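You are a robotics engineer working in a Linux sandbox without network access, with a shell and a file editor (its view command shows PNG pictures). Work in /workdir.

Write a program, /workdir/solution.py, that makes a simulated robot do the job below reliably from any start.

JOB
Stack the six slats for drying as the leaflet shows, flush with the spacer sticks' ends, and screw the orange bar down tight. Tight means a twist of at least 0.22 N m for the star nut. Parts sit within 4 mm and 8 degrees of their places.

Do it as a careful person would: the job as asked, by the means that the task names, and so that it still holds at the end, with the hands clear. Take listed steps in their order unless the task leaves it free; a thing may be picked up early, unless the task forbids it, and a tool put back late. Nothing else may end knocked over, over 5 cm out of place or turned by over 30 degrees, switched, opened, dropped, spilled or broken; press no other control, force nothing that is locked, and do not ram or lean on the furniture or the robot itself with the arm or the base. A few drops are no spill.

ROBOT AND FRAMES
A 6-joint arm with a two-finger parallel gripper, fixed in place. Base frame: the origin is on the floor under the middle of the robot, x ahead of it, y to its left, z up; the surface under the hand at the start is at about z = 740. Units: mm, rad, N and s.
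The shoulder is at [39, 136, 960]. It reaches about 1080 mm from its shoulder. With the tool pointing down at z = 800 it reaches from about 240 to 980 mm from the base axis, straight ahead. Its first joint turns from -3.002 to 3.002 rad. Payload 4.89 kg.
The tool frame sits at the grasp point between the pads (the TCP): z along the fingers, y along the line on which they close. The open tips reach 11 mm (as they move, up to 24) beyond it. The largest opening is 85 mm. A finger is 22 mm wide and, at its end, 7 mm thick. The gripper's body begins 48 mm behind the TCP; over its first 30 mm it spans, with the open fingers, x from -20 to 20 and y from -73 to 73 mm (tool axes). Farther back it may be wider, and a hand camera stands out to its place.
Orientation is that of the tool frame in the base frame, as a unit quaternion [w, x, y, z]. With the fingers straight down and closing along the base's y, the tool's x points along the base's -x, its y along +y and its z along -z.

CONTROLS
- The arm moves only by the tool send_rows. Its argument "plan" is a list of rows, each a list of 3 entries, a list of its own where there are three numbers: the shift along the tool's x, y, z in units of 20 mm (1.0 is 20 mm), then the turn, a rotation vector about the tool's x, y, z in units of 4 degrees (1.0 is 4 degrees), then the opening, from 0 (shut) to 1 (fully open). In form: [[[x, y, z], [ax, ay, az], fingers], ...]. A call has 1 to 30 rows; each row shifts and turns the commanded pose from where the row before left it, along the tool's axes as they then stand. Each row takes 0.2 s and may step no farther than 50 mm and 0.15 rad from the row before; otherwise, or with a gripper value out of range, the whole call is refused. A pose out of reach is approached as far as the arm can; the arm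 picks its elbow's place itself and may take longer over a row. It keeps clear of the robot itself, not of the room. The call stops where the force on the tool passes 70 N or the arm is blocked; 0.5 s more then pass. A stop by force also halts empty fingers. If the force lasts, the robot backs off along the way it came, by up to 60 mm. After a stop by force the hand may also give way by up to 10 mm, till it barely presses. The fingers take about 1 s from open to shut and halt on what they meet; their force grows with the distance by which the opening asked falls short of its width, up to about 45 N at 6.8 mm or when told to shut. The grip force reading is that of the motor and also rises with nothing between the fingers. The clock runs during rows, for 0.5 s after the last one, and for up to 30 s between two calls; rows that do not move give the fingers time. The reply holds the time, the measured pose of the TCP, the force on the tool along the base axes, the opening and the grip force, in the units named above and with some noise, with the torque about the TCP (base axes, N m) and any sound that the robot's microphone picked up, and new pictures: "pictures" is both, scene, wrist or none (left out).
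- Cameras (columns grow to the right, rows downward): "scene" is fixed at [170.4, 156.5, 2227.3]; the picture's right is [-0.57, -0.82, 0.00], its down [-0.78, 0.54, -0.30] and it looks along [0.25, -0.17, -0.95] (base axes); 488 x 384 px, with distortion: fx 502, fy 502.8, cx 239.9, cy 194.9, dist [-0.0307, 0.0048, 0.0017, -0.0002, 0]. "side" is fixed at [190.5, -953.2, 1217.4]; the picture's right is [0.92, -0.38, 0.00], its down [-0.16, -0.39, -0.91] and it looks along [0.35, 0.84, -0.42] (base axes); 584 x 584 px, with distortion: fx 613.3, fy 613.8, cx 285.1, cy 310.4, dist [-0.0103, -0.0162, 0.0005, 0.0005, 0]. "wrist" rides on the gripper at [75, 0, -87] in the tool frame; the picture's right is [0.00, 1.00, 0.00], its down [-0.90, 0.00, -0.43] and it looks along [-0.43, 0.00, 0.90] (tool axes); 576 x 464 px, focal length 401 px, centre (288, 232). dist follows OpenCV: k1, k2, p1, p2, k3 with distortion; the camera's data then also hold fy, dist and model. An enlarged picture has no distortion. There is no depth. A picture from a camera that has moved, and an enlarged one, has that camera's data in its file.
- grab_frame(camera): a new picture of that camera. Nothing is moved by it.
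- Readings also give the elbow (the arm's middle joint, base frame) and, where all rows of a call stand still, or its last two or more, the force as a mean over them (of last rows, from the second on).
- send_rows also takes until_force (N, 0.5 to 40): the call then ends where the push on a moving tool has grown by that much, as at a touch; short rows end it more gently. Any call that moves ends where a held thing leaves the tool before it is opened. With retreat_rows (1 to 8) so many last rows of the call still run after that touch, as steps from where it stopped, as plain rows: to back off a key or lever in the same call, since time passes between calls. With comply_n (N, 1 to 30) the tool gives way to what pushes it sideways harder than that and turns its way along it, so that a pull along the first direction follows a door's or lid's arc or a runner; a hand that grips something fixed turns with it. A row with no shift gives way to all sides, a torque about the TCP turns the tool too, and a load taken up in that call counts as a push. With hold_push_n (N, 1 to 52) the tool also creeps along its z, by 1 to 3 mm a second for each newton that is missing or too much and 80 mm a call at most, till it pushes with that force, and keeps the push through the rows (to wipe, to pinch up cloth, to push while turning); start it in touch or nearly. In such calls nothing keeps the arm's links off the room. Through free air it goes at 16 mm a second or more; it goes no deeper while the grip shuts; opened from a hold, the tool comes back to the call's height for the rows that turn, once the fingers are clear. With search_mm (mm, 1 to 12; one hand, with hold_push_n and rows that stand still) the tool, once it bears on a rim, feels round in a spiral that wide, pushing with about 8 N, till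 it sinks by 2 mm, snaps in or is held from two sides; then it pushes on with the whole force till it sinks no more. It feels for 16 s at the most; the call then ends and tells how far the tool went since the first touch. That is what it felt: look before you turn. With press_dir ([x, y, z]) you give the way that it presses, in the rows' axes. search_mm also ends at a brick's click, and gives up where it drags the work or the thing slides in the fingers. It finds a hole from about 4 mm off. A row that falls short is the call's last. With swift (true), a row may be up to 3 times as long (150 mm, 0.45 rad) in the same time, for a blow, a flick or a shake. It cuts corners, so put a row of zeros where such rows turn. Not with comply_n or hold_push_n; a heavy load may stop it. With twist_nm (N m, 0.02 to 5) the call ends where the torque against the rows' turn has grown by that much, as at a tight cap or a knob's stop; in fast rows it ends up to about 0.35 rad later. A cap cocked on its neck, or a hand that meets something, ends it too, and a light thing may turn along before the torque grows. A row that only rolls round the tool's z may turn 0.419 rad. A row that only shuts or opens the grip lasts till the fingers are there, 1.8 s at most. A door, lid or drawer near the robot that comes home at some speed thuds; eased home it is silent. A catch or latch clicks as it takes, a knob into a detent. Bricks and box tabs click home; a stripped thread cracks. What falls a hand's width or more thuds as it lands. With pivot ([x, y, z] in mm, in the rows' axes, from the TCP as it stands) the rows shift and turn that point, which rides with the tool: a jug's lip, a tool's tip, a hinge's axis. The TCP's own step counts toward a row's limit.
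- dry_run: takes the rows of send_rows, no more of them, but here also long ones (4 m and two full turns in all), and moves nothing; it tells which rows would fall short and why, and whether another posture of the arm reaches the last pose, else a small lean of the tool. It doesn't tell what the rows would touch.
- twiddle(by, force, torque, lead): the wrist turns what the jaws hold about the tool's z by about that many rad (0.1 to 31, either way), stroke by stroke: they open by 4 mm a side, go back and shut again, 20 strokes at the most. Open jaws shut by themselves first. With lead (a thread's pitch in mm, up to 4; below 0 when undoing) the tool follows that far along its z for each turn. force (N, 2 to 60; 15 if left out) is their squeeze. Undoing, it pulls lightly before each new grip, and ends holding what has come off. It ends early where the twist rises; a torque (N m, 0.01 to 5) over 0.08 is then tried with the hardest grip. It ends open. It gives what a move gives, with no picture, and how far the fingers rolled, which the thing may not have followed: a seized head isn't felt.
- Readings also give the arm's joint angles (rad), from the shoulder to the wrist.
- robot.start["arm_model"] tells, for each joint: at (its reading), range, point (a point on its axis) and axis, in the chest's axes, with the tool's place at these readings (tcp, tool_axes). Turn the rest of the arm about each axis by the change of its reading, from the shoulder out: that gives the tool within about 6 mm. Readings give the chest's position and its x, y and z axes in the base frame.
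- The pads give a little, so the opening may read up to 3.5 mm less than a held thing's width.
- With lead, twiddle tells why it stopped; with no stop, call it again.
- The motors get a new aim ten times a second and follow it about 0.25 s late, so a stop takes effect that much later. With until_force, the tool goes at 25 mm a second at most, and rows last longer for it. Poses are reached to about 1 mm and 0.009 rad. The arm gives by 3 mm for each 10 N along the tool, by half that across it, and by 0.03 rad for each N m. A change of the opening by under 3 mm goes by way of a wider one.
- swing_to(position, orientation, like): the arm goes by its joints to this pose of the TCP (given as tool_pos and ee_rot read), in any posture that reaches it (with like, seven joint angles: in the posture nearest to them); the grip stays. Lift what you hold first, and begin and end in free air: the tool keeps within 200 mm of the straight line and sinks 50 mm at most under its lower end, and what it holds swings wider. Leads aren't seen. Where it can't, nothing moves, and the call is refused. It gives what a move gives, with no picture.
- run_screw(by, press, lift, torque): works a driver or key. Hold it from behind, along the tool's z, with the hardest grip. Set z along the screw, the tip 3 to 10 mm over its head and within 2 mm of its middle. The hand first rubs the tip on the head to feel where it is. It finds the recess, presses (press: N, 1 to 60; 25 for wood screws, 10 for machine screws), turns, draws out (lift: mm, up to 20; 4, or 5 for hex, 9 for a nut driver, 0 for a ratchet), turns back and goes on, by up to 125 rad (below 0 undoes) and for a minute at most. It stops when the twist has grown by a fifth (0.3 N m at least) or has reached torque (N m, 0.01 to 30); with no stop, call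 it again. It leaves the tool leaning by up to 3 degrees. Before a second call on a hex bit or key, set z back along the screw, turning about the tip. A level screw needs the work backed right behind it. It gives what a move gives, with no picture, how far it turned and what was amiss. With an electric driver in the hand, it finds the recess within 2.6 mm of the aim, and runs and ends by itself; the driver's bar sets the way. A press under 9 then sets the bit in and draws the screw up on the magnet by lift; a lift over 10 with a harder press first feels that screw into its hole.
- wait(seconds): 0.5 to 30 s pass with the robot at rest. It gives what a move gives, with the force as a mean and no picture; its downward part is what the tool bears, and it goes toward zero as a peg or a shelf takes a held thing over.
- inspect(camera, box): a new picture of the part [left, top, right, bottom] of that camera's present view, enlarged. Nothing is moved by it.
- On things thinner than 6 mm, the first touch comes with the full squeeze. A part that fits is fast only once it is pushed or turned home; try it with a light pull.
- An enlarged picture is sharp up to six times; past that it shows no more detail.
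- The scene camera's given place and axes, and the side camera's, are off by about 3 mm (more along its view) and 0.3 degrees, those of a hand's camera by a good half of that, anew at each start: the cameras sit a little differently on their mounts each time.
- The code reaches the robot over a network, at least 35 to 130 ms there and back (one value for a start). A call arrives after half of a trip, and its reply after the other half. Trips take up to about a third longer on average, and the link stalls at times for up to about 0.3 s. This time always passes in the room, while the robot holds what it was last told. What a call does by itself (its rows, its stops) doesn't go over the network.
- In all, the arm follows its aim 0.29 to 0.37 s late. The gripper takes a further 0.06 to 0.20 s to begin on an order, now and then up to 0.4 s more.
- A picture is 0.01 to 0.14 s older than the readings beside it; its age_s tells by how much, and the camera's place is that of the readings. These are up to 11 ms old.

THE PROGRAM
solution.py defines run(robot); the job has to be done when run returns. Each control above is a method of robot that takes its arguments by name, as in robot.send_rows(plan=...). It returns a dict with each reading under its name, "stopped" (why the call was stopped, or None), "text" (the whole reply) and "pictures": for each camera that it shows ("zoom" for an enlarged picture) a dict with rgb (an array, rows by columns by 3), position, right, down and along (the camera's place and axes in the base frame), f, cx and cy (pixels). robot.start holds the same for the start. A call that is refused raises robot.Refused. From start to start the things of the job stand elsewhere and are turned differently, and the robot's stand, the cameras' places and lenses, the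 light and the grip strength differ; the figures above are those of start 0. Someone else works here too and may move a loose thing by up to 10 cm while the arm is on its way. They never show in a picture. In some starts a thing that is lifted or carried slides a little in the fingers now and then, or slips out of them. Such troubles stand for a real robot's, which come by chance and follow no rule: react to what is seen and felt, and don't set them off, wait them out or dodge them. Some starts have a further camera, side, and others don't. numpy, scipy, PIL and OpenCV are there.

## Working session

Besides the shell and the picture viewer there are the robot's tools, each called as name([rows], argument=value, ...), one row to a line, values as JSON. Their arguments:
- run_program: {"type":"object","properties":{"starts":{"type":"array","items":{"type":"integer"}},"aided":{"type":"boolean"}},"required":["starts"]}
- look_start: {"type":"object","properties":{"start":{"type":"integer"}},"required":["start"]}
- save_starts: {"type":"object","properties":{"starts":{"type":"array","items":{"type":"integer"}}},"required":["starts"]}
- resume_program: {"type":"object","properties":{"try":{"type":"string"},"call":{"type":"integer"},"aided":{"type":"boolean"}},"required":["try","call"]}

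Start 0 reads:
t: 0.0
tool_pos: [521.0, 206.8, 1049.1]
ee_rot: [0.0, 0.0, 1.0, 0.0]
wrist_force: [0.5, 0.5, 0.5]
ft_torque: [0.01, 0.01, 0.01]
width: 85.2
grasp_force: 0.0
joint angles: [0.154, 0.016, 0.0, 1.798, 1.813, 1.571, 0.154]
elbow: [64.6, 6.8, 1385.3]
chest position: [-0.1, 0.2, 960.1]
chest axes: [[1.0, -0.0004, 0.0], [0.0004, 1.0, 0.0], [0.0, 0.0, 1.0]]
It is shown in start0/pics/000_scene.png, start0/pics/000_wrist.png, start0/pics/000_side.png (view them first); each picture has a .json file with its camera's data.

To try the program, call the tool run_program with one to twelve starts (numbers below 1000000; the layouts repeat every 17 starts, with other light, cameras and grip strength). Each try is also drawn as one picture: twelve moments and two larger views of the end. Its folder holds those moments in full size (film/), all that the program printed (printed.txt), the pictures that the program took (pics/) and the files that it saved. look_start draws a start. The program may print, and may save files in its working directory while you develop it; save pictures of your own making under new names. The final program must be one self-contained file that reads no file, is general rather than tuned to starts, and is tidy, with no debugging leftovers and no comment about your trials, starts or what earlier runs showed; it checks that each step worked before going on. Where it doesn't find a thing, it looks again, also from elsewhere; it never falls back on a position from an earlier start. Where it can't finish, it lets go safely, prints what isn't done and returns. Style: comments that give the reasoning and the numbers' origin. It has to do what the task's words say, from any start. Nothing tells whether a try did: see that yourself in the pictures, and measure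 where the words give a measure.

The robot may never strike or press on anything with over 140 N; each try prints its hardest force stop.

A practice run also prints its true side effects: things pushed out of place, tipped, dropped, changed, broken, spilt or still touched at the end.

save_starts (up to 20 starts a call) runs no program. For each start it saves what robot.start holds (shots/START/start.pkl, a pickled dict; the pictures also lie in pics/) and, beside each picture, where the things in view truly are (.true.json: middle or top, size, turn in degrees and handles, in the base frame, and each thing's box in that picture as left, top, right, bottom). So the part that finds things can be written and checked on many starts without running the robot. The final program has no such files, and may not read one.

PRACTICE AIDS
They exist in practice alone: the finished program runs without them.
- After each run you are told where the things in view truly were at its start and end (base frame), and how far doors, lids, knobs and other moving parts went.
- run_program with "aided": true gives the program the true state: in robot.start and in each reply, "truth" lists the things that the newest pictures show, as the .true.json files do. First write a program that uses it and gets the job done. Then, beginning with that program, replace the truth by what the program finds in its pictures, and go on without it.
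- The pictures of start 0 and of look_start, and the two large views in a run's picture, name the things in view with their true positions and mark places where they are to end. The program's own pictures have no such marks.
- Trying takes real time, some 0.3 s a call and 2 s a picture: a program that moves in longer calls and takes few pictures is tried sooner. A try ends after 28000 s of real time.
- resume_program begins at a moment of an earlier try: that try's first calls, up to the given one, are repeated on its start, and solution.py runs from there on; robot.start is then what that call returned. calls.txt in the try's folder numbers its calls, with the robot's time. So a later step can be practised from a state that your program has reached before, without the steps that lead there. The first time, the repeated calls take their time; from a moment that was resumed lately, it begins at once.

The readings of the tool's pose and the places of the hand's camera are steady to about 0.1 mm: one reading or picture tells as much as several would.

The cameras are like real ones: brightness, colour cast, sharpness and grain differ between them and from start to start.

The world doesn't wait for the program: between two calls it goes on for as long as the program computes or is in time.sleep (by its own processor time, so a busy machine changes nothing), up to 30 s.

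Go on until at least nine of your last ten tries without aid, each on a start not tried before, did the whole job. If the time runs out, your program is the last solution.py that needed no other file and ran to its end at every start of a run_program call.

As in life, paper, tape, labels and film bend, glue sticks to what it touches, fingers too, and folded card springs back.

```bash
cd /workdir; ls -laR . | head -50; for f in start0/pics/*.json; do echo $f; cat $f; echo; done; nproc; free -g; python3 -c "import cv2, scipy, numpy; print(cv2.__version__, scipy.__version__, numpy.__version__)"
```

```text
.:
total 16
drwxr-xr-x  4 agent agent 4096 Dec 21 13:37 .
drwxr-xr-x 22 root  root  4096 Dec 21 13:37 ..
drwxr-xr-x  2 agent agent 4096 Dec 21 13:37 pics
drwxr-xr-x  3 agent agent 4096 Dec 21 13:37 start0

./pics:
total 8
drwxr-xr-x 2 agent agent 4096 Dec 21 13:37 .
drwxr-xr-x 4 agent agent 4096 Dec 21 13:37 ..

./start0:
total 12
drwxr-xr-x 3 agent agent 4096 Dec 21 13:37 .
drwxr-xr-x 4 agent agent 4096 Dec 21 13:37 ..
drwxr-xr-x 2 agent agent 4096 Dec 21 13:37 pics

./start0/pics:
total 988
drwxr-xr-x 2 agent agent   4096 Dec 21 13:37 .
drwxr-xr-x 3 agent agent   4096 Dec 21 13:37 ..
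-rw-r--r-- 1 agent agent    274 Jan  1  1970 000_scene.json
-rw-r--r-- 1 agent agent 268560 Jan  1  1970 000_scene.png
-rw-r--r-- 1 agent agent    273 Jan  1  1970 000_side.json
-rw-r--r-- 1 agent agent 414526 Jan  1  1970 000_side.png
-rw-r--r-- 1 agent agent    194 Jan  1  1970 000_wrist.json
-rw-r--r-- 1 agent agent 302163 Jan  1  1970 000_wrist.png
start0/pics/000_scene.json
{"position": [170.4, 156.5, 2227.3], "right": [-0.5684, -0.8227, 0.0], "down": [-0.7838, 0.5415, -0.3039], "along": [0.25, -0.1727, -0.9527], "f": 502.0, "cx": 239.9, "cy": 194.9, "fy": 502.8, "dist": [-0.0307, 0.0048, 0.0017, -0.0002, 0], "model": "radial", "age_s": 0.119}
start0/pics/000_side.json
{"position": [190.5, -953.2, 1217.4], "right": [0.9231, -0.3846, 0.0], "down": [-0.1615, -0.3877, -0.9075], "along": [0.349, 0.8377, -0.42], "f": 613.3, "cx": 285.1, "cy": 310.4, "fy": 613.8, "dist": [-0.0103, -0.0162, 0.0005, 0.0005, 0], "model": "radial", "age_s": 0.075}
start0/pics/000_wrist.json
{"position": [445.9, 206.9, 1134.6], "right": [0.0006, 1.0, -0.0009], "down": [0.9026, -0.0001, 0.4306], "along": [0.4306, -0.001, -0.9026], "f": 400.6, "cx": 288.0, "cy": 232.0, "age_s": 0.034}
2
               total        used        free      shared  buff/cache   available
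Mem:               3           0           3           0           0           3
Swap:              0           0           0
4.12.0 1.16.1 2.3.5
```

View /workdir/start0/pics/000_scene.png

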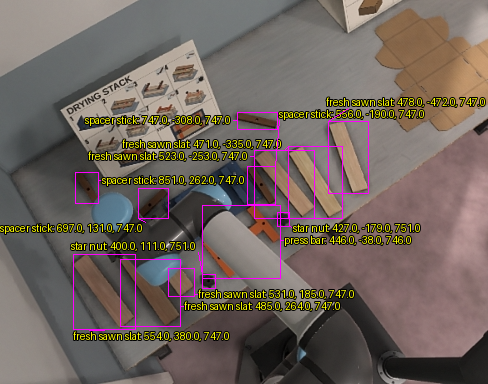

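View /workdir/start0/pics/000_wrist.png

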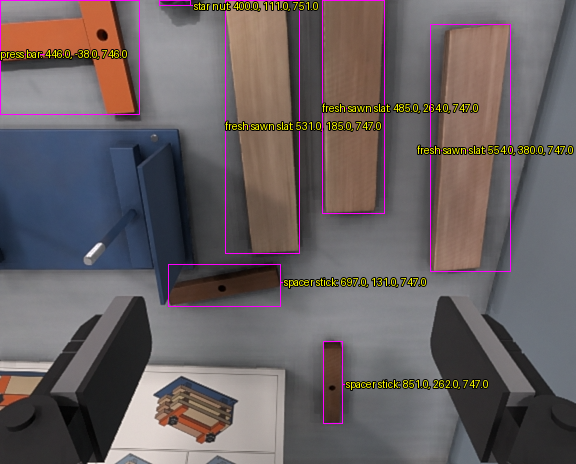

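View /workdir/start0/pics/000_side.png

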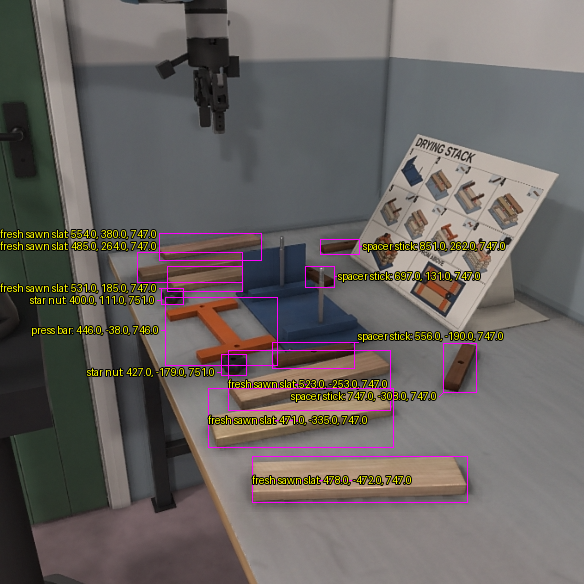

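save_starts(starts=[0,1,2,3,4,5,6,7,8,9,10,11,12,13,14,15,16])

```text
shots/0: start.pkl, pics/000_scene.true.json, pics/000_wrist.true.json, pics/000_side.true.json
shots/1: start.pkl, pics/000_scene.true.json, pics/000_wrist.true.json, pics/000_side.true.json
shots/2: start.pkl, pics/000_scene.true.json, pics/000_wrist.true.json, pics/000_side.true.json
shots/3: start.pkl, pics/000_scene.true.json, pics/000_wrist.true.json, pics/000_side.true.json
shots/4: start.pkl, pics/000_scene.true.json, pics/000_wrist.true.json, pics/000_side.true.json
shots/5: start.pkl, pics/000_scene.true.json, pics/000_wrist.true.json, pics/000_side.true.json
shots/6: start.pkl, pics/000_scene.true.json, pics/000_wrist.true.json, pics/000_side.true.json
shots/7: start.pkl, pics/000_scene.true.json, pics/000_wrist.true.json, pics/000_side.true.json
shots/8: start.pkl, pics/000_scene.true.json, pics/000_wrist.true.json, pics/000_side.true.json
shots/9: start.pkl, pics/000_scene.true.json, pics/000_wrist.true.json, pics/000_side.true.json
shots/10: start.pkl, pics/000_scene.true.json, pics/000_wrist.true.json, pics/000_side.true.json
shots/11: start.pkl, pics/000_scene.true.json, pics/000_wrist.true.json, pics/000_side.true.json
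shots/12: start.pkl, pics/000_scene.true.json, pics/000_wrist.true.json, pics/000_side.true.json
shots/13: start.pkl, pics/000_scene.true.json, pics/000_wrist.true.json, pics/000_side.true.json
shots/14: start.pkl, pics/000_scene.true.json, pics/000_wrist.true.json, pics/000_side.true.json
shots/15: start.pkl, pics/000_scene.true.json, pics/000_wrist.true.json, pics/000_side.true.json
shots/16: start.pkl, pics/000_scene.true.json, pics/000_wrist.true.json, pics/000_side.true.json
```

```bash
cd /workdir; ls -R shots | head -40; cat shots/0/pics/*.true.json; python3 -c "
import pickle
s=pickle.load(open('shots/0/start.pkl','rb'))
for k,v in s.items():
    if k!='pictures': print(k, v)
for k,v in s['pictures'].items():
    print(k, {a:(b if a!='rgb' else b.shape) for a,b in v.items()})
"
```

```text
shots:
0
1
10
11
12
13
14
15
16
2
3
4
5
6
7
8
9

shots/0:
pics
start.pkl

shots/0/pics:
000_scene.json
000_scene.png
000_scene.true.json
000_side.json
000_side.png
000_side.true.json
000_wrist.json
000_wrist.png
000_wrist.true.json

shots/1:
pics
start.pkl

shots/1/pics:
000_scene.json
{"time_s": 0.0, "things": [{"name": "fresh sawn slat", "centre": [531.0, 185.0, 747.0], "size": [240.0, 50.0, 15.0], "yaw": 3.0, "tilt": 0, "foot_top_z": [740.0, 755.0], "box": [168, 268, 194, 296]}, {"name": "fresh sawn slat", "centre": [523.0, -253.0, 747.0], "size": [240.0, 50.0, 15.0], "yaw": 2.0, "tilt": 0, "foot_top_z": [740.0, 755.0], "box": [254, 150, 314, 218]}, {"name": "spacer stick", "centre": [697.0, 131.0, 747.0], "size": [130.0, 22.0, 14.0], "yaw": -78.0, "tilt": 0, "foot_top_z": [740.0, 754.0], "box": [138, 188, 168, 218]}, {"name": "spacer stick", "centre": [747.0, -308.0, 747.0], "size": [130.0, 22.0, 14.0], "yaw": -139.0, "tilt": 0, "foot_top_z": [740.0, 754.0], "box": [237,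 112, 277, 129]}, {"name": "fresh sawn slat", "centre": [485.0, 264.0, 747.0], "size": [240.0, 50.0, 15.0], "yaw": 3.0, "tilt": 0, "foot_top_z": [740.0, 755.0], "box": [120, 259, 180, 326]}, {"name": "fresh sawn slat", "centre": [471.0, -335.0, 747.0], "size": [240.0, 50.0, 15.0], "yaw": -6.0, "tilt": 0, "foot_top_z": [740.0, 755.0], "box": [288, 146, 342, 218]}, {"name": "spacer stick", "centre": [851.0, 262.0, 747.0], "size": [130.0, 22.0, 14.0], "yaw": 2.0, "tilt": 0, "foot_top_z": [740.0, 754.0], "box": [75, 172, 98, 203]}, {"name": "spacer stick", "centre": [556.0, -190.0, 747.0], "size": [130.0, 22.0, 14.0], "yaw": -4.0, "tilt": 0, "foot_top_z": [740.0, 754.0], "box": [247, 166, 275, 204]}, {"name": "fresh sawn slat", "centre": [554.0, 380.0, 747.0], "size": [240.0, 50.0, 15.0], "yaw": 5.0, "tilt": 0, "foot_top_z": [740.0, 755.0], "box": [73, 254, 135, 329]}, {"name": "fresh sawn slat", "centre": [478.0, -472.0, 747.0], "size": [240.0, 50.0, 15.0], "yaw": -20.0, "tilt": 0, "foot_top_z": [740.0, 755.0], "box": [328, 121, 368, 193]}, {"name": "press bar", "centre": [446.0, -38.0, 746.0], "size": [196.0, 130.0, 12.0], "yaw": -86.0, "tilt": 0, "foot_top_z": [740.0, 752.0], "box": [202, 205, 280, 278]}, {"name": "star nut", "centre": [400.0, 111.0, 751.0], "size": [38.0, 33.0, 22.0], "yaw": 38.0, "tilt": 0, "foot_top_z": [740.0, 762.0], "box": [202, 274, 215, 288]}, {"name": "star nut", "centre": [427.0, -179.0, 751.0], "size": [38.0, 33.0, 22.0], "yaw": 95.0, "tilt": 0, "foot_top_z": [740.0, 762.0], "box": [277, 212, 289, 226]}]}{"time_s": 0.0, "things": [{"name": "fresh sawn slat", "centre": [531.0, 185.0, 747.0], "size": [240.0, 50.0, 15.0], "yaw": 3.0, "tilt": 0, "foot_top_z": [740.0, 755.0], "box": [167, 266, 242, 291]}, {"name": "fresh sawn slat", "centre": [523.0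, -253.0, 747.0], "size": [240.0, 50.0, 15.0], "yaw": 2.0, "tilt": 0, "foot_top_z": [740.0, 755.0], "box": [228, 350, 390, 410]}, {"name": "spacer stick", "centre": [697.0, 131.0, 747.0], "size": [130.0, 22.0, 14.0], "yaw": -78.0, "tilt": 0, "foot_top_z": [740.0, 754.0], "box": [305, 266, 334, 287]}, {"name": "spacer stick", "centre": [747.0, -308.0, 747.0], "size": [130.0, 22.0, 14.0], "yaw": -139.0, "tilt": 0, "foot_top_z": [740.0, 754.0], "box": [443, 343, 476, 392]}, {"name": "fresh sawn slat", "centre": [485.0, 264.0, 747.0], "size": [240.0, 50.0, 15.0], "yaw": 3.0, "tilt": 0, "foot_top_z": [740.0, 755.0], "box": [137, 252, 242, 282]}, {"name": "fresh sawn slat", "centre": [471.0, -335.0, 747.0], "size": [240.0, 50.0, 15.0], "yaw": -6.0, "tilt": 0, "foot_top_z": [740.0, 755.0], "box": [208, 388, 393, 447]}, {"name": "spacer stick", "centre": [851.0, 262.0, 747.0], "size": [130.0, 22.0, 14.0], "yaw": 2.0, "tilt": 0, "foot_top_z": [740.0, 754.0], "box": [320, 239, 359, 254]}, {"name": "spacer stick", "centre": [556.0, -190.0, 747.0], "size": [130.0, 22.0, 14.0], "yaw": -4.0, "tilt": 0, "foot_top_z": [740.0, 754.0], "box": [272, 342, 354, 368]}, {"name": "fresh sawn slat", "centre": [554.0, 380.0, 747.0], "size": [240.0, 50.0, 15.0], "yaw": 5.0, "tilt": 0, "foot_top_z": [740.0, 755.0], "box": [159, 233, 261, 260]}, {"name": "fresh sawn slat", "centre": [478.0, -472.0, 747.0], "size": [240.0, 50.0, 15.0], "yaw": -20.0, "tilt": 0, "foot_top_z": [740.0, 755.0], "box": [252, 456, 467, 502]}, {"name": "press bar", "centre": [446.0, -38.0, 746.0], "size": [196.0, 130.0, 12.0], "yaw": -86.0, "tilt": 0, "foot_top_z": [740.0, 752.0], "box": [165, 297, 277, 365]}, {"name": "star nut", "centre": [400.0, 111.0, 751.0], "size": [38.0, 33.0, 22.0], "yaw": 38.0, "tilt": 0, "foot_top_z":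 [740.0, 762.0], "box": [161, 288, 183, 304]}, {"name": "star nut", "centre": [427.0, -179.0, 751.0], "size": [38.0, 33.0, 22.0], "yaw": 95.0, "tilt": 0, "foot_top_z": [740.0, 762.0], "box": [221, 354, 246, 375]}]}{"time_s": 0.0, "things": [{"name": "fresh sawn slat", "centre": [531.0, 185.0, 747.0], "size": [240.0, 50.0, 15.0], "yaw": 3.0, "tilt": 0, "foot_top_z": [740.0, 755.0], "box": [225, 0, 299, 253]}, {"name": "fresh sawn slat", "centre": [523.0, -253.0, 747.0], "size": [240.0, 50.0, 15.0], "yaw": 2.0, "tilt": 0, "foot_top_z": [740.0, 755.0]}, {"name": "spacer stick", "centre": [697.0, 131.0, 747.0], "size": [130.0, 22.0, 14.0], "yaw": -78.0, "tilt": 0, "foot_top_z": [740.0, 754.0], "box": [168, 264, 280, 306]}, {"name": "spacer stick", "centre": [747.0, -308.0, 747.0], "size": [130.0, 22.0, 14.0], "yaw": -139.0, "tilt": 0, "foot_top_z": [740.0, 754.0]}, {"name": "fresh sawn slat", "centre": [485.0, 264.0, 747.0], "size": [240.0, 50.0, 15.0], "yaw": 3.0, "tilt": 0, "foot_top_z": [740.0, 755.0], "box": [322, 0, 384, 213]}, {"name": "fresh sawn slat", "centre": [471.0, -335.0, 747.0], "size": [240.0, 50.0, 15.0], "yaw": -6.0, "tilt": 0, "foot_top_z": [740.0, 755.0]}, {"name": "spacer stick", "centre": [851.0, 262.0, 747.0], "size": [130.0, 22.0, 14.0], "yaw": 2.0, "tilt": 0, "foot_top_z": [740.0, 754.0], "box": [323, 341, 342, 423]}, {"name": "spacer stick", "centre": [556.0, -190.0, 747.0], "size": [130.0, 22.0, 14.0], "yaw": -4.0, "tilt": 0, "foot_top_z": [740.0, 754.0]}, {"name": "fresh sawn slat", "centre": [554.0, 380.0, 747.0], "size": [240.0, 50.0, 15.0], "yaw": 5.0, "tilt": 0, "foot_top_z": [740.0, 755.0], "box": [430, 24, 510, 271]}, {"name": "fresh sawn slat", "centre": [478.0, -472.0, 747.0], "size": [240.0, 50.0, 15.0], "yaw": -20.0, "tilt": 0, "foot_top_z":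 [740.0, 755.0]}, {"name": "press bar", "centre": [446.0, -38.0, 746.0], "size": [196.0, 130.0, 12.0], "yaw": -86.0, "tilt": 0, "foot_top_z": [740.0, 752.0], "box": [0, 0, 139, 114]}, {"name": "star nut", "centre": [400.0, 111.0, 751.0], "size": [38.0, 33.0, 22.0], "yaw": 38.0, "tilt": 0, "foot_top_z": [740.0, 762.0], "box": [159, 0, 190, 5]}, {"name": "star nut", "centre": [427.0, -179.0, 751.0], "size": [38.0, 33.0, 22.0], "yaw": 95.0, "tilt": 0, "foot_top_z": [740.0, 762.0]}]}stopped None
text t: 0.0
tool_pos: [521.0, 206.8, 1049.1]
ee_rot: [0.0, 0.0, 1.0, 0.0]
wrist_force: [0.5, 0.5, 0.5]
ft_torque: [0.01, 0.01, 0.01]
width: 85.2
grasp_force: 0.0
joint angles: [0.154, 0.016, 0.0, 1.798, 1.813, 1.571, 0.154]
elbow: [64.6, 6.8, 1385.3]
chest position: [-0.1, 0.2, 960.1]
chest axes: [[1.0, -0.0004, 0.0], [0.0004, 1.0, 0.0], [0.0, 0.0, 1.0]]
t 0.0
tool_pos [521.0, 206.8, 1049.1]
ee_rot [0.0, 0.0, 1.0, 0.0]
wrist_force [0.5, 0.5, 0.5]
ft_torque [0.01, 0.01, 0.01]
width 85.2
grasp_force 0.0
joint angles [0.154, 0.016, 0.0, 1.798, 1.813, 1.571, 0.154]
elbow [64.6, 6.8, 1385.3]
chest position [-0.1, 0.2, 960.1]
chest axes [[1.0, -0.0004, 0.0], [0.0004, 1.0, 0.0], [0.0, 0.0, 1.0]]
arm_model {'at': [0.15341, 0.01518, 0.0, 1.79751, 1.8127, 1.5708, 0.15376], 'range': [[-2.96706, 2.96706], [-1.65806, 1.95477], [0.0, 0.0], [0.03491, 2.86234], [-1.15192, 4.76475], [-2.96706, 2.96706], [-3.05433, 3.05433]], 'point': [[60.0, 0.0, 0.0], [38.9, 136.4, 0.0], [38.9, 136.4, 0.0], [65.3, 7.9, 425.0], [441.4, 66.1, 331.1], [422.0, 191.6, 331.1], [520.8, 206.9, 231.1]], 'axis': [[0.0, 0.0, 1.0], [-0.1528, 0.9883, 0.0], [0.0, 0.0, 0.0], [-0.1528, 0.9883, 0.0], [0.1528, -0.9883, 0.0], [-0.9883, -0.1528, -0.0001], [0.0001, 0.0, -1.0]], 'slides': [False, False, False, False, False, False, False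], 'tcp': [520.8, 206.9, 89.1], 'tool_axes': [[-1.0, 0.0004, -0.0001], [0.0004, 1.0, 0.0], [0.0001, 0.0, -1.0]]}
scene {'position': array([ 170.4,  156.5, 2227.3]), 'right': array([-0.5684, -0.8227,  0.    ]), 'down': array([-0.7838,  0.5415, -0.3039]), 'along': array([ 0.25  , -0.1727, -0.9527]), 'f': 502.0, 'cx': 239.9, 'cy': 194.9, 'fy': 502.8, 'dist': array([-0.0307,  0.0048,  0.0017, -0.0002,  0.    ]), 'model': 'radial', 'age_s': 0.119, 'rgb': (384, 488, 3)}
wrist {'position': array([ 445.9,  206.9, 1134.6]), 'right': array([ 6.e-04,  1.e+00, -9.e-04]), 'down': array([ 9.026e-01, -1.000e-04,  4.306e-01]), 'along': array([ 0.4306, -0.001 , -0.9026]), 'f': 400.6, 'cx': 288.0, 'cy': 232.0, 'age_s': 0.034, 'rgb': (464, 576, 3)}
side {'position': array([ 190.5, -953.2, 1217.4]), 'right': array([ 0.9231, -0.3846,  0.    ]), 'down': array([-0.1615, -0.3877, -0.9075]), 'along': array([ 0.349 ,  0.8377, -0.42  ]), 'f': 613.3, 'cx': 285.1, 'cy': 310.4, 'fy': 613.8, 'dist': array([-0.0103, -0.0162,  0.0005,  0.0005,  0.    ]), 'model': 'radial', 'age_s': 0.075, 'rgb': (584, 584, 3)}
```

```bash
cd /workdir; mkdir -p dev; cat > dev/mont.py <<'E'
import pickle, cv2, numpy as np
for cam in ['scene','wrist','side']:
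    ims=[]
    for i in range(17):
        s=pickle.load(open(f'shots/{i}/start.pkl','rb'))
        if cam=='scene': print(i, s['tool_pos'], s['ee_rot'], list(s['pictures']), s['pictures']['scene']['position'], s['pictures']['scene']['rgb'].shape, s['pictures']['wrist']['rgb'].shape, s['pictures']['wrist']['f'], s.get('chest position'))
        if cam not in s['pictures']: continue
        im=s['pictures'][cam]['rgb'][:,:,::-1].copy()
        im=cv2.resize(im,(488,int(488*im.shape[0]/im.shape[1])))
        cv2.putText(im,str(i),(5,20),0,0.7,(0,255,255),2)
        ims.append(im)
    h=max(i.shape[0] for i in ims)
    ims=[np.pad(i,((0,h-i.shape[0]),(0,0),(0,0))) for i in ims]
    while len(ims)%9: ims.append(ims[0]*0)
    for k in range(0,len(ims),9):
        cv2.imwrite(f'dev/m_{cam}{k//9}.png',np.vstack([np.hstack(ims[k+j*3:k+j*3+3]) for j in range(3)]))
E
python3 dev/mont.py
```

```text
0 [521.0, 206.8, 1049.1] [0.0, 0.0, 1.0, 0.0] ['scene', 'wrist', 'side'] [ 170.4  156.5 2227.3] (384, 488, 3) (464, 576, 3) 400.6 [-0.1, 0.2, 960.1]
1 [432.1, 437.7, 1039.4] [0.0, 0.0, 1.0, 0.0] ['scene', 'wrist', 'side'] [ 380.   613.2 1939.6] (384, 488, 3) (464, 576, 3) 400.6 [0.1, 0.1, 959.8]
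2 [216.5, -385.9, 1099.3] [0.0, 0.0, 1.0, 0.0] ['scene', 'wrist', 'side'] [ 399.6  -35.7 1881. ] (384, 488, 3) (464, 576, 3) 400.6 [-0.2, 0.0, 960.1]
3 [45.8, 445.3, 1124.0] [0.0, 0.0, 1.0, 0.0] ['scene', 'wrist', 'side'] [ 395.8  261.6 1871.7] (384, 488, 3) (464, 576, 3) 400.6 [0.0, 0.0, 960.2]
4 [403.8, 476.6, 1111.8] [0.0, 0.0, 1.0, 0.0] ['scene', 'wrist', 'side'] [ 662.3  264.5 1931.8] (384, 488, 3) (464, 576, 3) 400.6 [0.1, 0.0, 960.0]
5 [548.0, -117.7, 1120.0] [0.0, 0.0, 1.0, 0.0] ['scene', 'wrist', 'side'] [ 563.   103.  1966.9] (384, 488, 3) (464, 576, 3) 400.6 [-0.0, 0.0, 959.8]
6 [122.4, 458.0, 1044.6] [0.0, 0.0, 1.0, 0.0] ['scene', 'wrist', 'side'] [ 485.7   82.3 1896.5] (384, 488, 3) (464, 576, 3) 400.6 [0.1, 0.0, 959.8]
7 [522.1, 204.0, 1086.6] [0.0, 0.0, 1.0, 0.0] ['scene', 'wrist', 'side'] [ 228.2  366.8 1873.6] (384, 488, 3) (464, 576, 3) 400.6 [0.1, -0.0, 959.9]
8 [264.7, 547.7, 1076.6] [0.0, 0.0, 1.0, 0.0] ['scene', 'wrist', 'side'] [ 485.   -33.9 1930.7] (384, 488, 3) (464, 576, 3) 400.6 [0.0, 0.1, 960.1]
9 [611.9, 107.6, 1071.6] [0.0, 0.001, 1.0, 0.0] ['scene', 'wrist', 'side'] [ 725.8 -462.3 1837.9] (384, 488, 3) (464, 576, 3) 400.6 [-0.0, -0.0, 960.3]
10 [69.9, 547.1, 1120.1] [0.0, 0.0, 1.0, 0.0] ['scene', 'wrist', 'side'] [ 633.5  325.2 1967.1] (384, 488, 3) (464, 576, 3) 400.6 [0.1, 0.0, 959.9]
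11 [232.0, 379.2, 1083.2] [0.0, 0.0, 1.0, 0.0] ['scene', 'wrist', 'side'] [ 484.1  131.9 1957.6] (384, 488, 3) (464, 576, 3) 400.6 [0.0, -0.1, 960.1]
12 [535.6, 164.4, 1081.5] [0.0, 0.0, 1.0, 0.0] ['scene', 'wrist', 'side'] [ 408.7  274.8 1921.9] (384, 488, 3) (464, 576, 3) 400.6 [-0.1, -0.2, 960.0]
13 [517.4, 162.9, 1074.4] [0.0, 0.0, 1.0, 0.0] ['scene', 'wrist', 'side'] [ 275.9  206.3 1899.8] (384, 488, 3) (464, 576, 3) 400.6 [0.1, -0.1, 959.8]
14 [553.7, -85.8, 1098.9] [0.0, 0.0, 1.0, 0.0] ['scene', 'wrist', 'side'] [ 607.8  451.1 1941.3] (384, 488, 3) (464, 576, 3) 400.6 [0.2, -0.0, 959.9]
15 [204.0, -517.2, 1053.2] [0.0, 0.0, 1.0, 0.0] ['scene', 'wrist', 'side'] [ 177.  -310.4 1878.1] (384, 488, 3) (464, 576, 3) 400.6 [-0.1, 0.0, 960.1]
16 [203.8, 491.2, 1059.1] [0.0, 0.0, 1.0, 0.0] ['scene', 'wrist', 'side'] [ 273.5  371.6 1959.1] (384, 488, 3) (464, 576, 3) 400.6 [0.2, -0.0, 959.9]
```

View /workdir/dev/m_scene0.png

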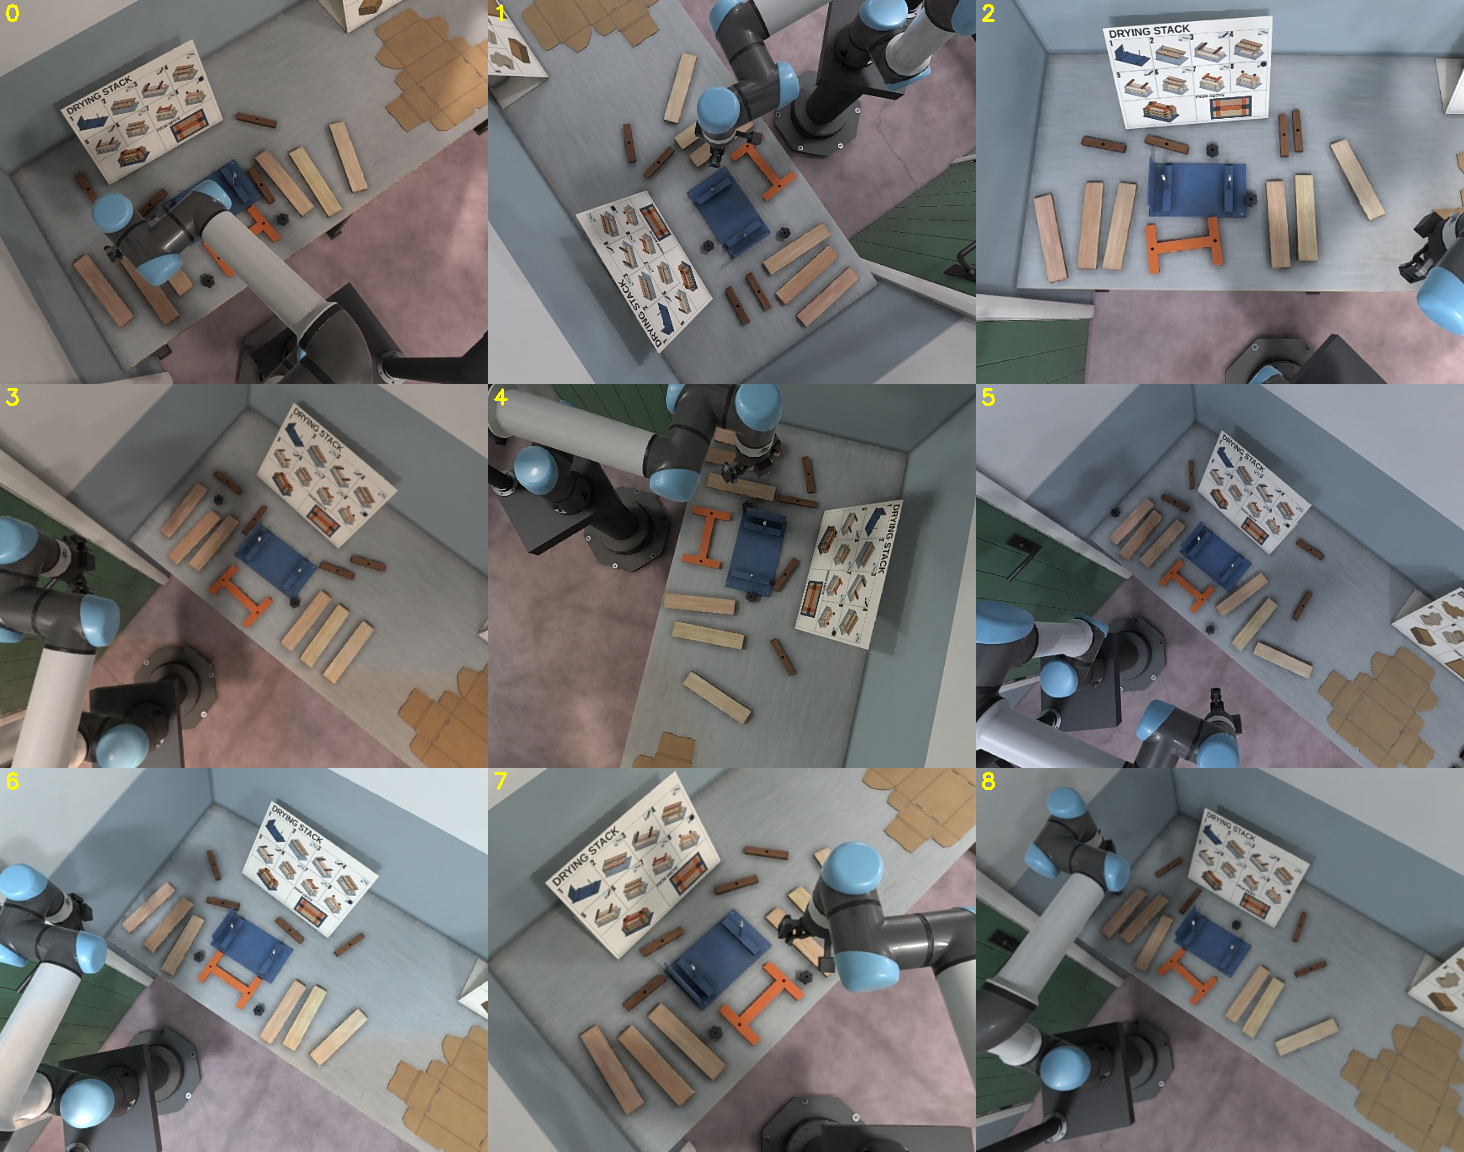

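View /workdir/dev/m_scene1.png

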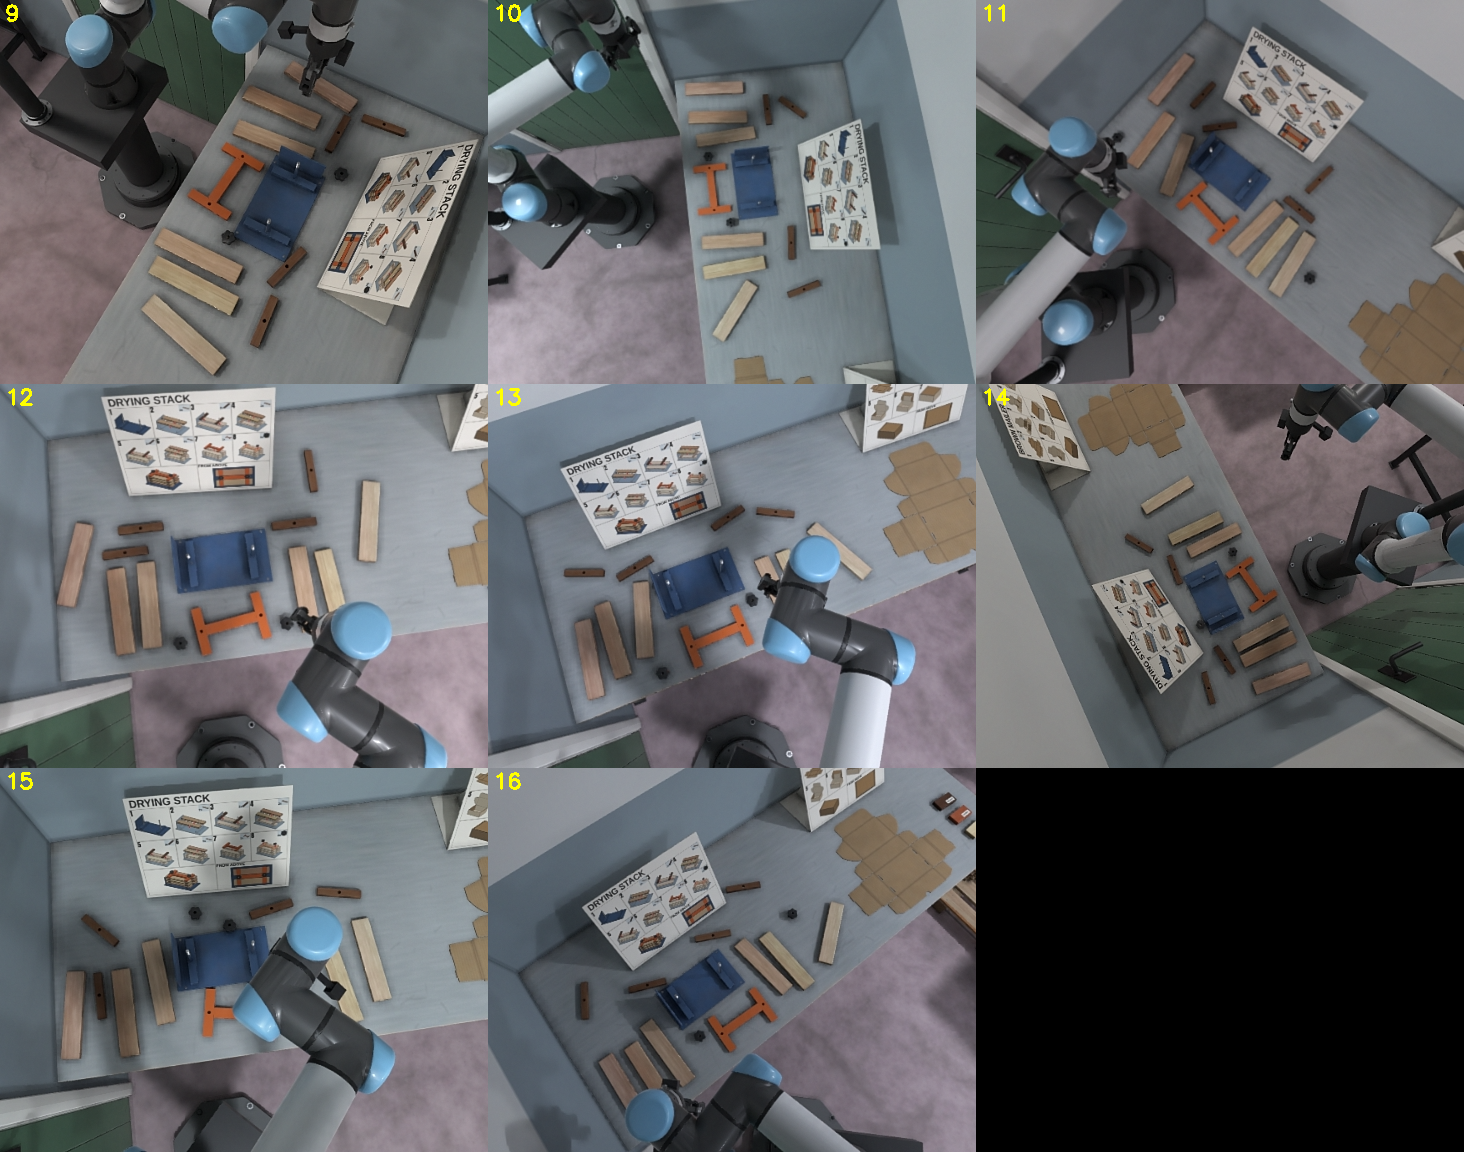

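```bash
cd /workdir; python3 - <<'E'
import json,glob
for i in range(17):
    d={}
    for f in glob.glob(f'shots/{i}/pics/*.true.json'):
        for t in json.load(open(f))['things']:
            d[(t['name'],tuple(t['centre']))]=t
    print(i, len(d))
    for n in ['fresh sawn slat','spacer stick','press bar','star nut']:
        print('   ',n[-5:], [(int(k[1][0]),int(k[1][1]),int(t['yaw'])) for k,t in d.items() if k[0]==n], {(tuple(t['size']),tuple(t['foot_top_z'])) for k,t in d.items() if k[0]==n})
    o=[t for k,t in d.items() if k[0] not in ['fresh sawn slat','spacer stick','press bar','star nut']]
    if o: print('   other',[(t['name'],t['centre']) for t in o])
E
cat > solution.py <<'E'
import numpy as np, cv2
def run(robot):
    r=robot.inspect(camera='scene', box=[1100-976,10,1280-976,135])
    cv2.imwrite('leaf.png', r['pictures']['zoom']['rgb'][:,:,::-1])
    print({k:v for k,v in r['pictures']['zoom'].items() if k!='rgb'}, r['pictures']['zoom']['rgb'].shape, r['text'])
    for n,b in enumerate([[130,35,215,100],[205,30,300,100],[140,85,290,130],[160,150,290,280]]):
        r=robot.inspect(camera='scene', box=b)
        print({k:v for k,v in r['pictures']['zoom'].items() if k!='rgb'}, r['pictures']['zoom']['rgb'].shape, r['text'])
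        cv2.imwrite(f'leaf{n}.png', r['pictures']['zoom']['rgb'][:,:,::-1])
E
```

```text
0 13
     slat [(531, 185, 3), (523, -253, 2), (485, 264, 3), (471, -335, -6), (554, 380, 5), (478, -472, -20)] {((240.0, 50.0, 15.0), (740.0, 755.0))}
    stick [(697, 131, -78), (747, -308, -139), (851, 262, 2), (556, -190, -4)] {((130.0, 22.0, 14.0), (740.0, 754.0))}
    s bar [(446, -38, -86)] {((196.0, 130.0, 12.0), (740.0, 752.0))}
    r nut [(400, 111, 38), (427, -179, 95)] {((38.0, 33.0, 22.0), (740.0, 762.0))}
1 13
     slat [(136, 688, 43), (444, 379, 47), (87, 766, 52), (503, 330, 46), (7, 824, -128), (614, 228, -95)] {((240.0, 50.0, 15.0), (740.0, 755.0))}
    stick [(295, 906, 129), (747, 442, 110), (235, 849, 131), (638, 490, 57)] {((130.0, 22.0, 14.0), (740.0, 754.0))}
    s bar [(292, 439, -41)] {((196.0, 130.0, 12.0), (740.0, 752.0))}
    r nut [(186, 644, 59), (424, 730, 45)] {((38.0, 33.0, 22.0), (740.0, 762.0))}
2 13
     slat [(757, -13, -52), (459, -324, -42), (815, 43, -45), (418, -393, -45), (865, 145, 152), (390, -577, -22)] {((240.0, 50.0, 15.0), (740.0, 755.0))}
    stick [(971, -134, -146), (608, -566, -43), (843, -265, 29), (626, -527, 136)] {((130.0, 22.0, 14.0), (740.0, 754.0))}
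    s bar [(596, -101, -127)] {((196.0, 130.0, 12.0), (740.0, 752.0))}
    r nut [(735, -344, 137), (557, -318, 77)] {((38.0, 33.0, 22.0), (740.0, 762.0))}
3 15
     slat [(336, 598, 46), (633, 279, 44), (265, 628, 42), (691, 221, 46), (236, 737, 48), (765, 156, 44)] {((240.0, 50.0, 15.0), (740.0, 755.0))}
    stick [(495, 671, -134), (772, 445, -27), (412, 833, 135), (891, 459, -22)] {((130.0, 22.0, 14.0), (740.0, 754.0))}
    s bar [(411, 392, -50)] {((196.0, 130.0, 12.0), (740.0, 752.0))}
    r nut [(369, 762, -45), (601, 345, 74)] {((38.0, 33.0, 22.0), (740.0, 762.0))}
   other [('workshop door lever', [-130.0, 538.0, 1021.0]), ('workshop door', [-334.0, 334.0, 999.0])]
4 13
     slat [(329, 513, 46), (601, 181, -127), (243, 555, 47), (706, 152, 48), (203, 620, 44), (896, 71, 25)] {((240.0, 50.0, 15.0), (740.0, 755.0))}
    stick [(413, 737, -23), (668, 481, 114), (474, 653, 48), (898, 327, -2)] {((130.0, 22.0, 14.0), (740.0, 754.0))}
    s bar [(418, 318, -43)] {((196.0, 130.0, 12.0), (740.0, 752.0))}
    r nut [(402, 493, -148), (671, 342, -107)] {((38.0, 33.0, 22.0), (740.0, 762.0))}
5 13
     slat [(373, 482, 43), (683, 234, 31), (285, 528, -132), (721, 110, 44), (248, 593, 44), (816, -41, 150)] {((240.0, 50.0, 15.0), (740.0, 755.0))}
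    stick [(439, 659, -34), (992, 394, 140), (520, 784, -93), (925, 163, -128)] {((130.0, 22.0, 14.0), (740.0, 754.0))}
    s bar [(461, 290, -46)] {((196.0, 130.0, 12.0), (740.0, 752.0))}
    r nut [(180, 636, -65), (540, 104, -47)] {((38.0, 33.0, 22.0), (740.0, 762.0))}
6 14
     slat [(343, 458, 51), (650, 144, 45), (302, 547, 41), (720, 109, 47), (237, 630, -145), (820, 22, -150)] {((240.0, 50.0, 15.0), (740.0, 755.0))}
    stick [(518, 589, -26), (742, 433, 124), (512, 758, 95), (948, 335, -157)] {((130.0, 22.0, 14.0), (740.0, 754.0))}
    s bar [(486, 294, -46)] {((196.0, 130.0, 12.0), (740.0, 752.0))}
    r nut [(392, 397, -97), (565, 164, 39)] {((38.0, 33.0, 22.0), (740.0, 762.0))}
   other [('workshop door lever', [-94.0, 432.0, 1021.0])]
7 13
     slat [(361, 476, 48), (643, 167, 44), (298, 553, 46), (706, 107, -140), (285, 665, 36), (827, 43, 29)] {((240.0, 50.0, 15.0), (740.0, 755.0))}
    stick [(488, 595, -48), (815, 352, -71), (635, 557, -56), (924, 263, 82)] {((130.0, 22.0, 14.0), (740.0, 754.0))}
    s bar [(466, 279, -44)] {((196.0, 130.0, 12.0), (740.0, 752.0))}
    r nut [(381, 401, -44), (537, 160, 53)] {((38.0, 33.0, 22.0), (740.0, 762.0))}
8 14
     slat [(329, 413, 52), (645, 140, 43), (306, 526, 40), (691, 80, 46), (228, 566, 43), (821, -57, 10)] {((240.0, 50.0, 15.0), (740.0, 755.0))}
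    stick [(501, 564, 43), (906, 186, -171), (439, 739, 26), (913, 364, -123)] {((130.0, 22.0, 14.0), (740.0, 754.0))}
    s bar [(434, 254, -54)] {((196.0, 130.0, 12.0), (740.0, 752.0))}
    r nut [(213, 668, -43), (662, 419, -38)] {((38.0, 33.0, 22.0), (740.0, 762.0))}
   other [('workshop door lever', [-130.0, 396.0, 1021.0])]
9 14
     slat [(548, 82, 4), (518, -309, 2), (519, 197, 1), (545, -382, 1), (593, 319, 170), (581, -497, -12)] {((240.0, 50.0, 15.0), (740.0, 755.0))}
    stick [(704, 194, -93), (738, -229, -108), (814, 282, 4), (746, -377, -87)] {((130.0, 22.0, 14.0), (740.0, 754.0))}
    s bar [(483, -87, -95)] {((196.0, 130.0, 12.0), (740.0, 752.0))}
    r nut [(762, 74, 8), (566, -232, -174)] {((38.0, 33.0, 22.0), (740.0, 762.0))}
   other [('leaflet', [932.0, -34.0, 873.0])]
10 15
     slat [(381, 623, 47), (661, 311, 42), (305, 668, 39), (728, 235, -132), (215, 757, 40), (829, 111, 95)] {((240.0, 50.0, 15.0), (740.0, 755.0))}
    stick [(443, 820, -46), (844, 446, -52), (519, 893, -179), (988, 335, -121)] {((130.0, 22.0, 14.0), (740.0, 754.0))}
    s bar [(470, 421, -45)] {((196.0, 130.0, 12.0), (740.0, 752.0))}
    r nut [(378, 514, 41), (611, 361, 69)] {((38.0, 33.0, 22.0), (740.0, 762.0))}
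   other [('workshop door lever', [-94.0, 573.0, 1021.0]), ('workshop door', [-298.0, 369.0, 999.0])]
11 14
     slat [(366, 484, 65), (627, 220, 39), (278, 589, 50), (677, 151, 43), (370, 829, 48), (739, 85, 50)] {((240.0, 50.0, 15.0), (740.0, 755.0))}
    stick [(537, 615, -179), (790, 272, -47), (487, 750, 44), (880, 373, 38)] {((130.0, 22.0, 14.0), (740.0, 754.0))}
    s bar [(460, 293, -53)] {((196.0, 130.0, 12.0), (740.0, 752.0))}
    r nut [(151, 608, -63), (791, 29, 83)] {((38.0, 33.0, 22.0), (740.0, 762.0))}
   other [('workshop door lever', [-130.0, 467.0, 1021.0])]
12 13
     slat [(368, 555, 44), (665, 237, 46), (306, 606, 47), (708, 169, 49), (329, 794, 28), (941, 203, -149)] {((240.0, 50.0, 15.0), (740.0, 755.0))}
    stick [(440, 702, -45), (802, 371, -46), (523, 713, -46), (965, 427, 44)] {((130.0, 22.0, 14.0), (740.0, 754.0))}
    s bar [(465, 341, 143)] {((196.0, 130.0, 12.0), (740.0, 752.0))}
    r nut [(338, 417, -46), (557, 218, 51)] {((38.0, 33.0, 22.0), (740.0, 762.0))}
13 13
     slat [(377, 540, 31), (626, 190, 46), (283, 597, 45), (676, 137, 45), (203, 634, 40), (840, 50, 69)] {((240.0, 50.0, 15.0), (740.0, 755.0))}
    stick [(515, 641, 147), (803, 435, -30), (435, 786, 114), (886, 294, -73)] {((130.0, 22.0, 14.0), (740.0, 754.0))}
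    s bar [(421, 306, -44)] {((196.0, 130.0, 12.0), (740.0, 752.0))}
    r nut [(254, 409, -121), (566, 248, -49)] {((38.0, 33.0, 22.0), (740.0, 762.0))}
14 13
     slat [(392, 511, 46), (702, 207, 46), (344, 561, 44), (792, 184, 44), (256, 656, 39), (955, 86, -128)] {((240.0, 50.0, 15.0), (740.0, 755.0))}
    stick [(499, 661, -37), (818, 379, 130), (525, 789, -54), (999, 322, -12)] {((130.0, 22.0, 14.0), (740.0, 754.0))}
    s bar [(493, 331, -36)] {((196.0, 130.0, 12.0), (740.0, 752.0))}
    r nut [(639, 558, 84), (611, 229, -31)] {((38.0, 33.0, 22.0), (740.0, 762.0))}
15 13
     slat [(501, -360, -40), (197, -583, -42), (519, -239, -43), (96, -664, -37), (629, -148, -51), (61, -769, 138)] {((240.0, 50.0, 15.0), (740.0, 755.0))}
    stick [(605, -231, -43), (374, -723, -124), (732, -374, 178), (244, -884, 33)] {((130.0, 22.0, 14.0), (740.0, 754.0))}
    s bar [(263, -423, -146)] {((196.0, 130.0, 12.0), (740.0, 752.0))}
    r nut [(541, -577, 155), (439, -607, -136)] {((38.0, 33.0, 22.0), (740.0, 762.0))}
16 14
     slat [(329, 583, 46), (660, 301, 50), (248, 623, 44), (691, 221, 46), (198, 698, -137), (816, 67, 172)] {((240.0, 50.0, 15.0), (740.0, 755.0))}
    stick [(541, 689, -68), (961, 403, -72), (462, 894, 16), (751, 490, 109)] {((130.0, 22.0, 14.0), (740.0, 754.0))}
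    s bar [(467, 350, -48)] {((196.0, 130.0, 12.0), (740.0, 752.0))}
    r nut [(393, 483, 145), (869, 212, 66)] {((38.0, 33.0, 22.0), (740.0, 762.0))}
   other [('workshop door lever', [-130.0, 538.0, 1021.0])]
```

run_program(starts=[2], aided=true)

```text
start 2: the program ran to its end; ended at 1 s after 5 calls; force stops 0; side effects: none; picture: runs/002_start2/film.png
truly, at the start (base frame, mm): fresh sawn slat middle [757.0, -13.0, 747.0], turned -52.0 degrees; fresh sawn slat middle [459.0, -324.0, 747.0], turned -42.0 degrees; spacer stick middle [971.0, -134.0, 747.0], turned -146.0 degrees; spacer stick middle [608.0, -566.0, 747.0], turned -43.0 degrees; fresh sawn slat middle [815.0, 43.0, 747.0], turned -45.0 degrees; fresh sawn slat middle [418.0, -393.0, 747.0], turned -45.0 degrees; spacer stick middle [843.0, -265.0, 747.0], turned 29.0 degrees; spacer stick middle [626.0, -527.0, 747.0], turned 136.0 degrees; fresh sawn slat middle [865.0, 145.0, 747.0], turned 152.0 degrees; fresh sawn slat middle [390.0, -577.0, 747.0], turned -22.0 degrees; press bar middle [596.0, -101.0, 746.0], turned -127.0 degrees; star nut middle [735.0, -344.0, 751.0], turned 137.0 degrees; star nut middle [557.0, -318.0, 751.0], turned 77.0 degrees
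truly, at the end (base frame, mm): fresh sawn slat middle [757.0, -13.0, 747.0], turned -52.0 degrees; fresh sawn slat middle [459.0, -324.0, 747.0], turned -42.0 degrees; spacer stick middle [971.0, -134.0, 747.0], turned -146.0 degrees; spacer stick middle [608.0, -566.0, 747.0], turned -43.0 degrees; fresh sawn slat middle [815.0, 43.0, 747.0], turned -45.0 degrees; fresh sawn slat middle [418.0, -393.0, 747.0], turned -45.0 degrees; spacer stick middle [843.0, -265.0, 747.0], turned 29.0 degrees; spacer stick middle [626.0, -527.0, 747.0], turned 136.0 degrees; fresh sawn slat middle [865.0, 145.0, 747.0], turned 152.0 degrees; fresh sawn slat middle [390.0, -577.0, 747.0], turned -22.0 degrees; press bar middle [596.0, -101.0, 746.0], turned -127.0 degrees; star nut middle [735.0, -344.0, 751.0], turned 137.0 degrees; star nut middle [557.0, -318.0, 751.0], turned 77.0 degrees
{'position': array([ 399.6,  -35.7, 1881. ]), 'right': array([-0.7061, -0.7081,  0.    ]), 'down': array([-0.6814,  0.6796, -0.2718]), 'along': array([ 0.1924, -0.1919, -0.9624]), 'f': 1139.7, 'cx': 314.1, 'cy': 523.6, 'age_s': 0.058} (385, 488, 3) 2.69 times; it has an f, cx and cy of its own
{'position': array([ 399.6,  -35.7, 1881. ]), 'right': array([-0.7061, -0.7081,  0.    ]), 'down': array([-0.6814,  0.6796, -0.2718]), 'along': array([ 0.1924, -0.1919, -0.9624]), 'f': 2414.1, 'cx': 629.8, 'cy': 921.2, 'age_s': 0.085} (385, 488, 3) 5.69 times; it has an f, cx and cy of its own
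{'position': array([ 399.6,  -35.7, 1881. ]), 'right': array([-0.7061, -0.7081,  0.    ]), 'down': array([-0.6814,  0.6796, -0.2718]), 'along': array([ 0.1924, -0.1919, -0.9624]), 'f': 2164.9, 'cx': 179.2, 'cy': 858.4, 'age_s': 0.102} (385, 488, 3) 5.10 times; it has an f, cx and cy of its own
{'position': array([ 399.6,  -35.7, 1881. ]), 'right': array([-0.7061, -0.7081,  0.    ]), 'down': array([-0.6814,  0.6796, -0.2718]), 'along': array([ 0.1924, -0.1919, -0.9624]), 'f': 1373.9, 'cx': 325.0, 'cy': 476.3, 'age_s': 0.1} (385, 488, 3) 3.24 times; it has an f, cx and cy of its own
{'position': array([ 399.6,  -35.7, 1881. ]), 'right': array([-0.7061, -0.7081,  0.    ]), 'down': array([-0.6814,  0.6796, -0.2718]), 'along': array([ 0.1924, -0.1919, -0.9624]), 'f': 1257.1, 'cx': 288.1, 'cy': 133.1, 'age_s': 0.06} (385, 488, 3) 2.96 times; it has an f, cx and cy of its own
```

```bash
cd /workdir; ls -R runs | head -40; python3 - <<'E'
import cv2,numpy as np,glob
d=glob.glob('runs/002*')[0]
ims=[cv2.resize(cv2.imread(f'{d}/leaf{n}.png'),None,fx=1.7,fy=1.7,interpolation=cv2.INTER_CUBIC) for n in range(4)]
cv2.imwrite('dev/a.png',np.vstack([np.hstack(ims[:2]),np.hstack(ims[2:])]))
E
```

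```text
runs:
002_start2

runs/002_start2:
calls.txt
film
film.png
leaf.png
leaf0.png
leaf1.png
leaf2.png
leaf3.png
pics
printed.txt
solution.py

runs/002_start2/film:
00_0s.png
01_0s.png
02_0s.png
03_0s.png
04_0s.png
05_0s.png
06_1s.png
07_1s.png
08_1s.png
09_1s.png
10_1s.png
11_1s.png

runs/002_start2/pics:
000_scene.json
000_scene.png
000_side.json
000_side.png
000_wrist.json
000_wrist.png
001_zoom.json
001_zoom.png
002_zoom.json
```

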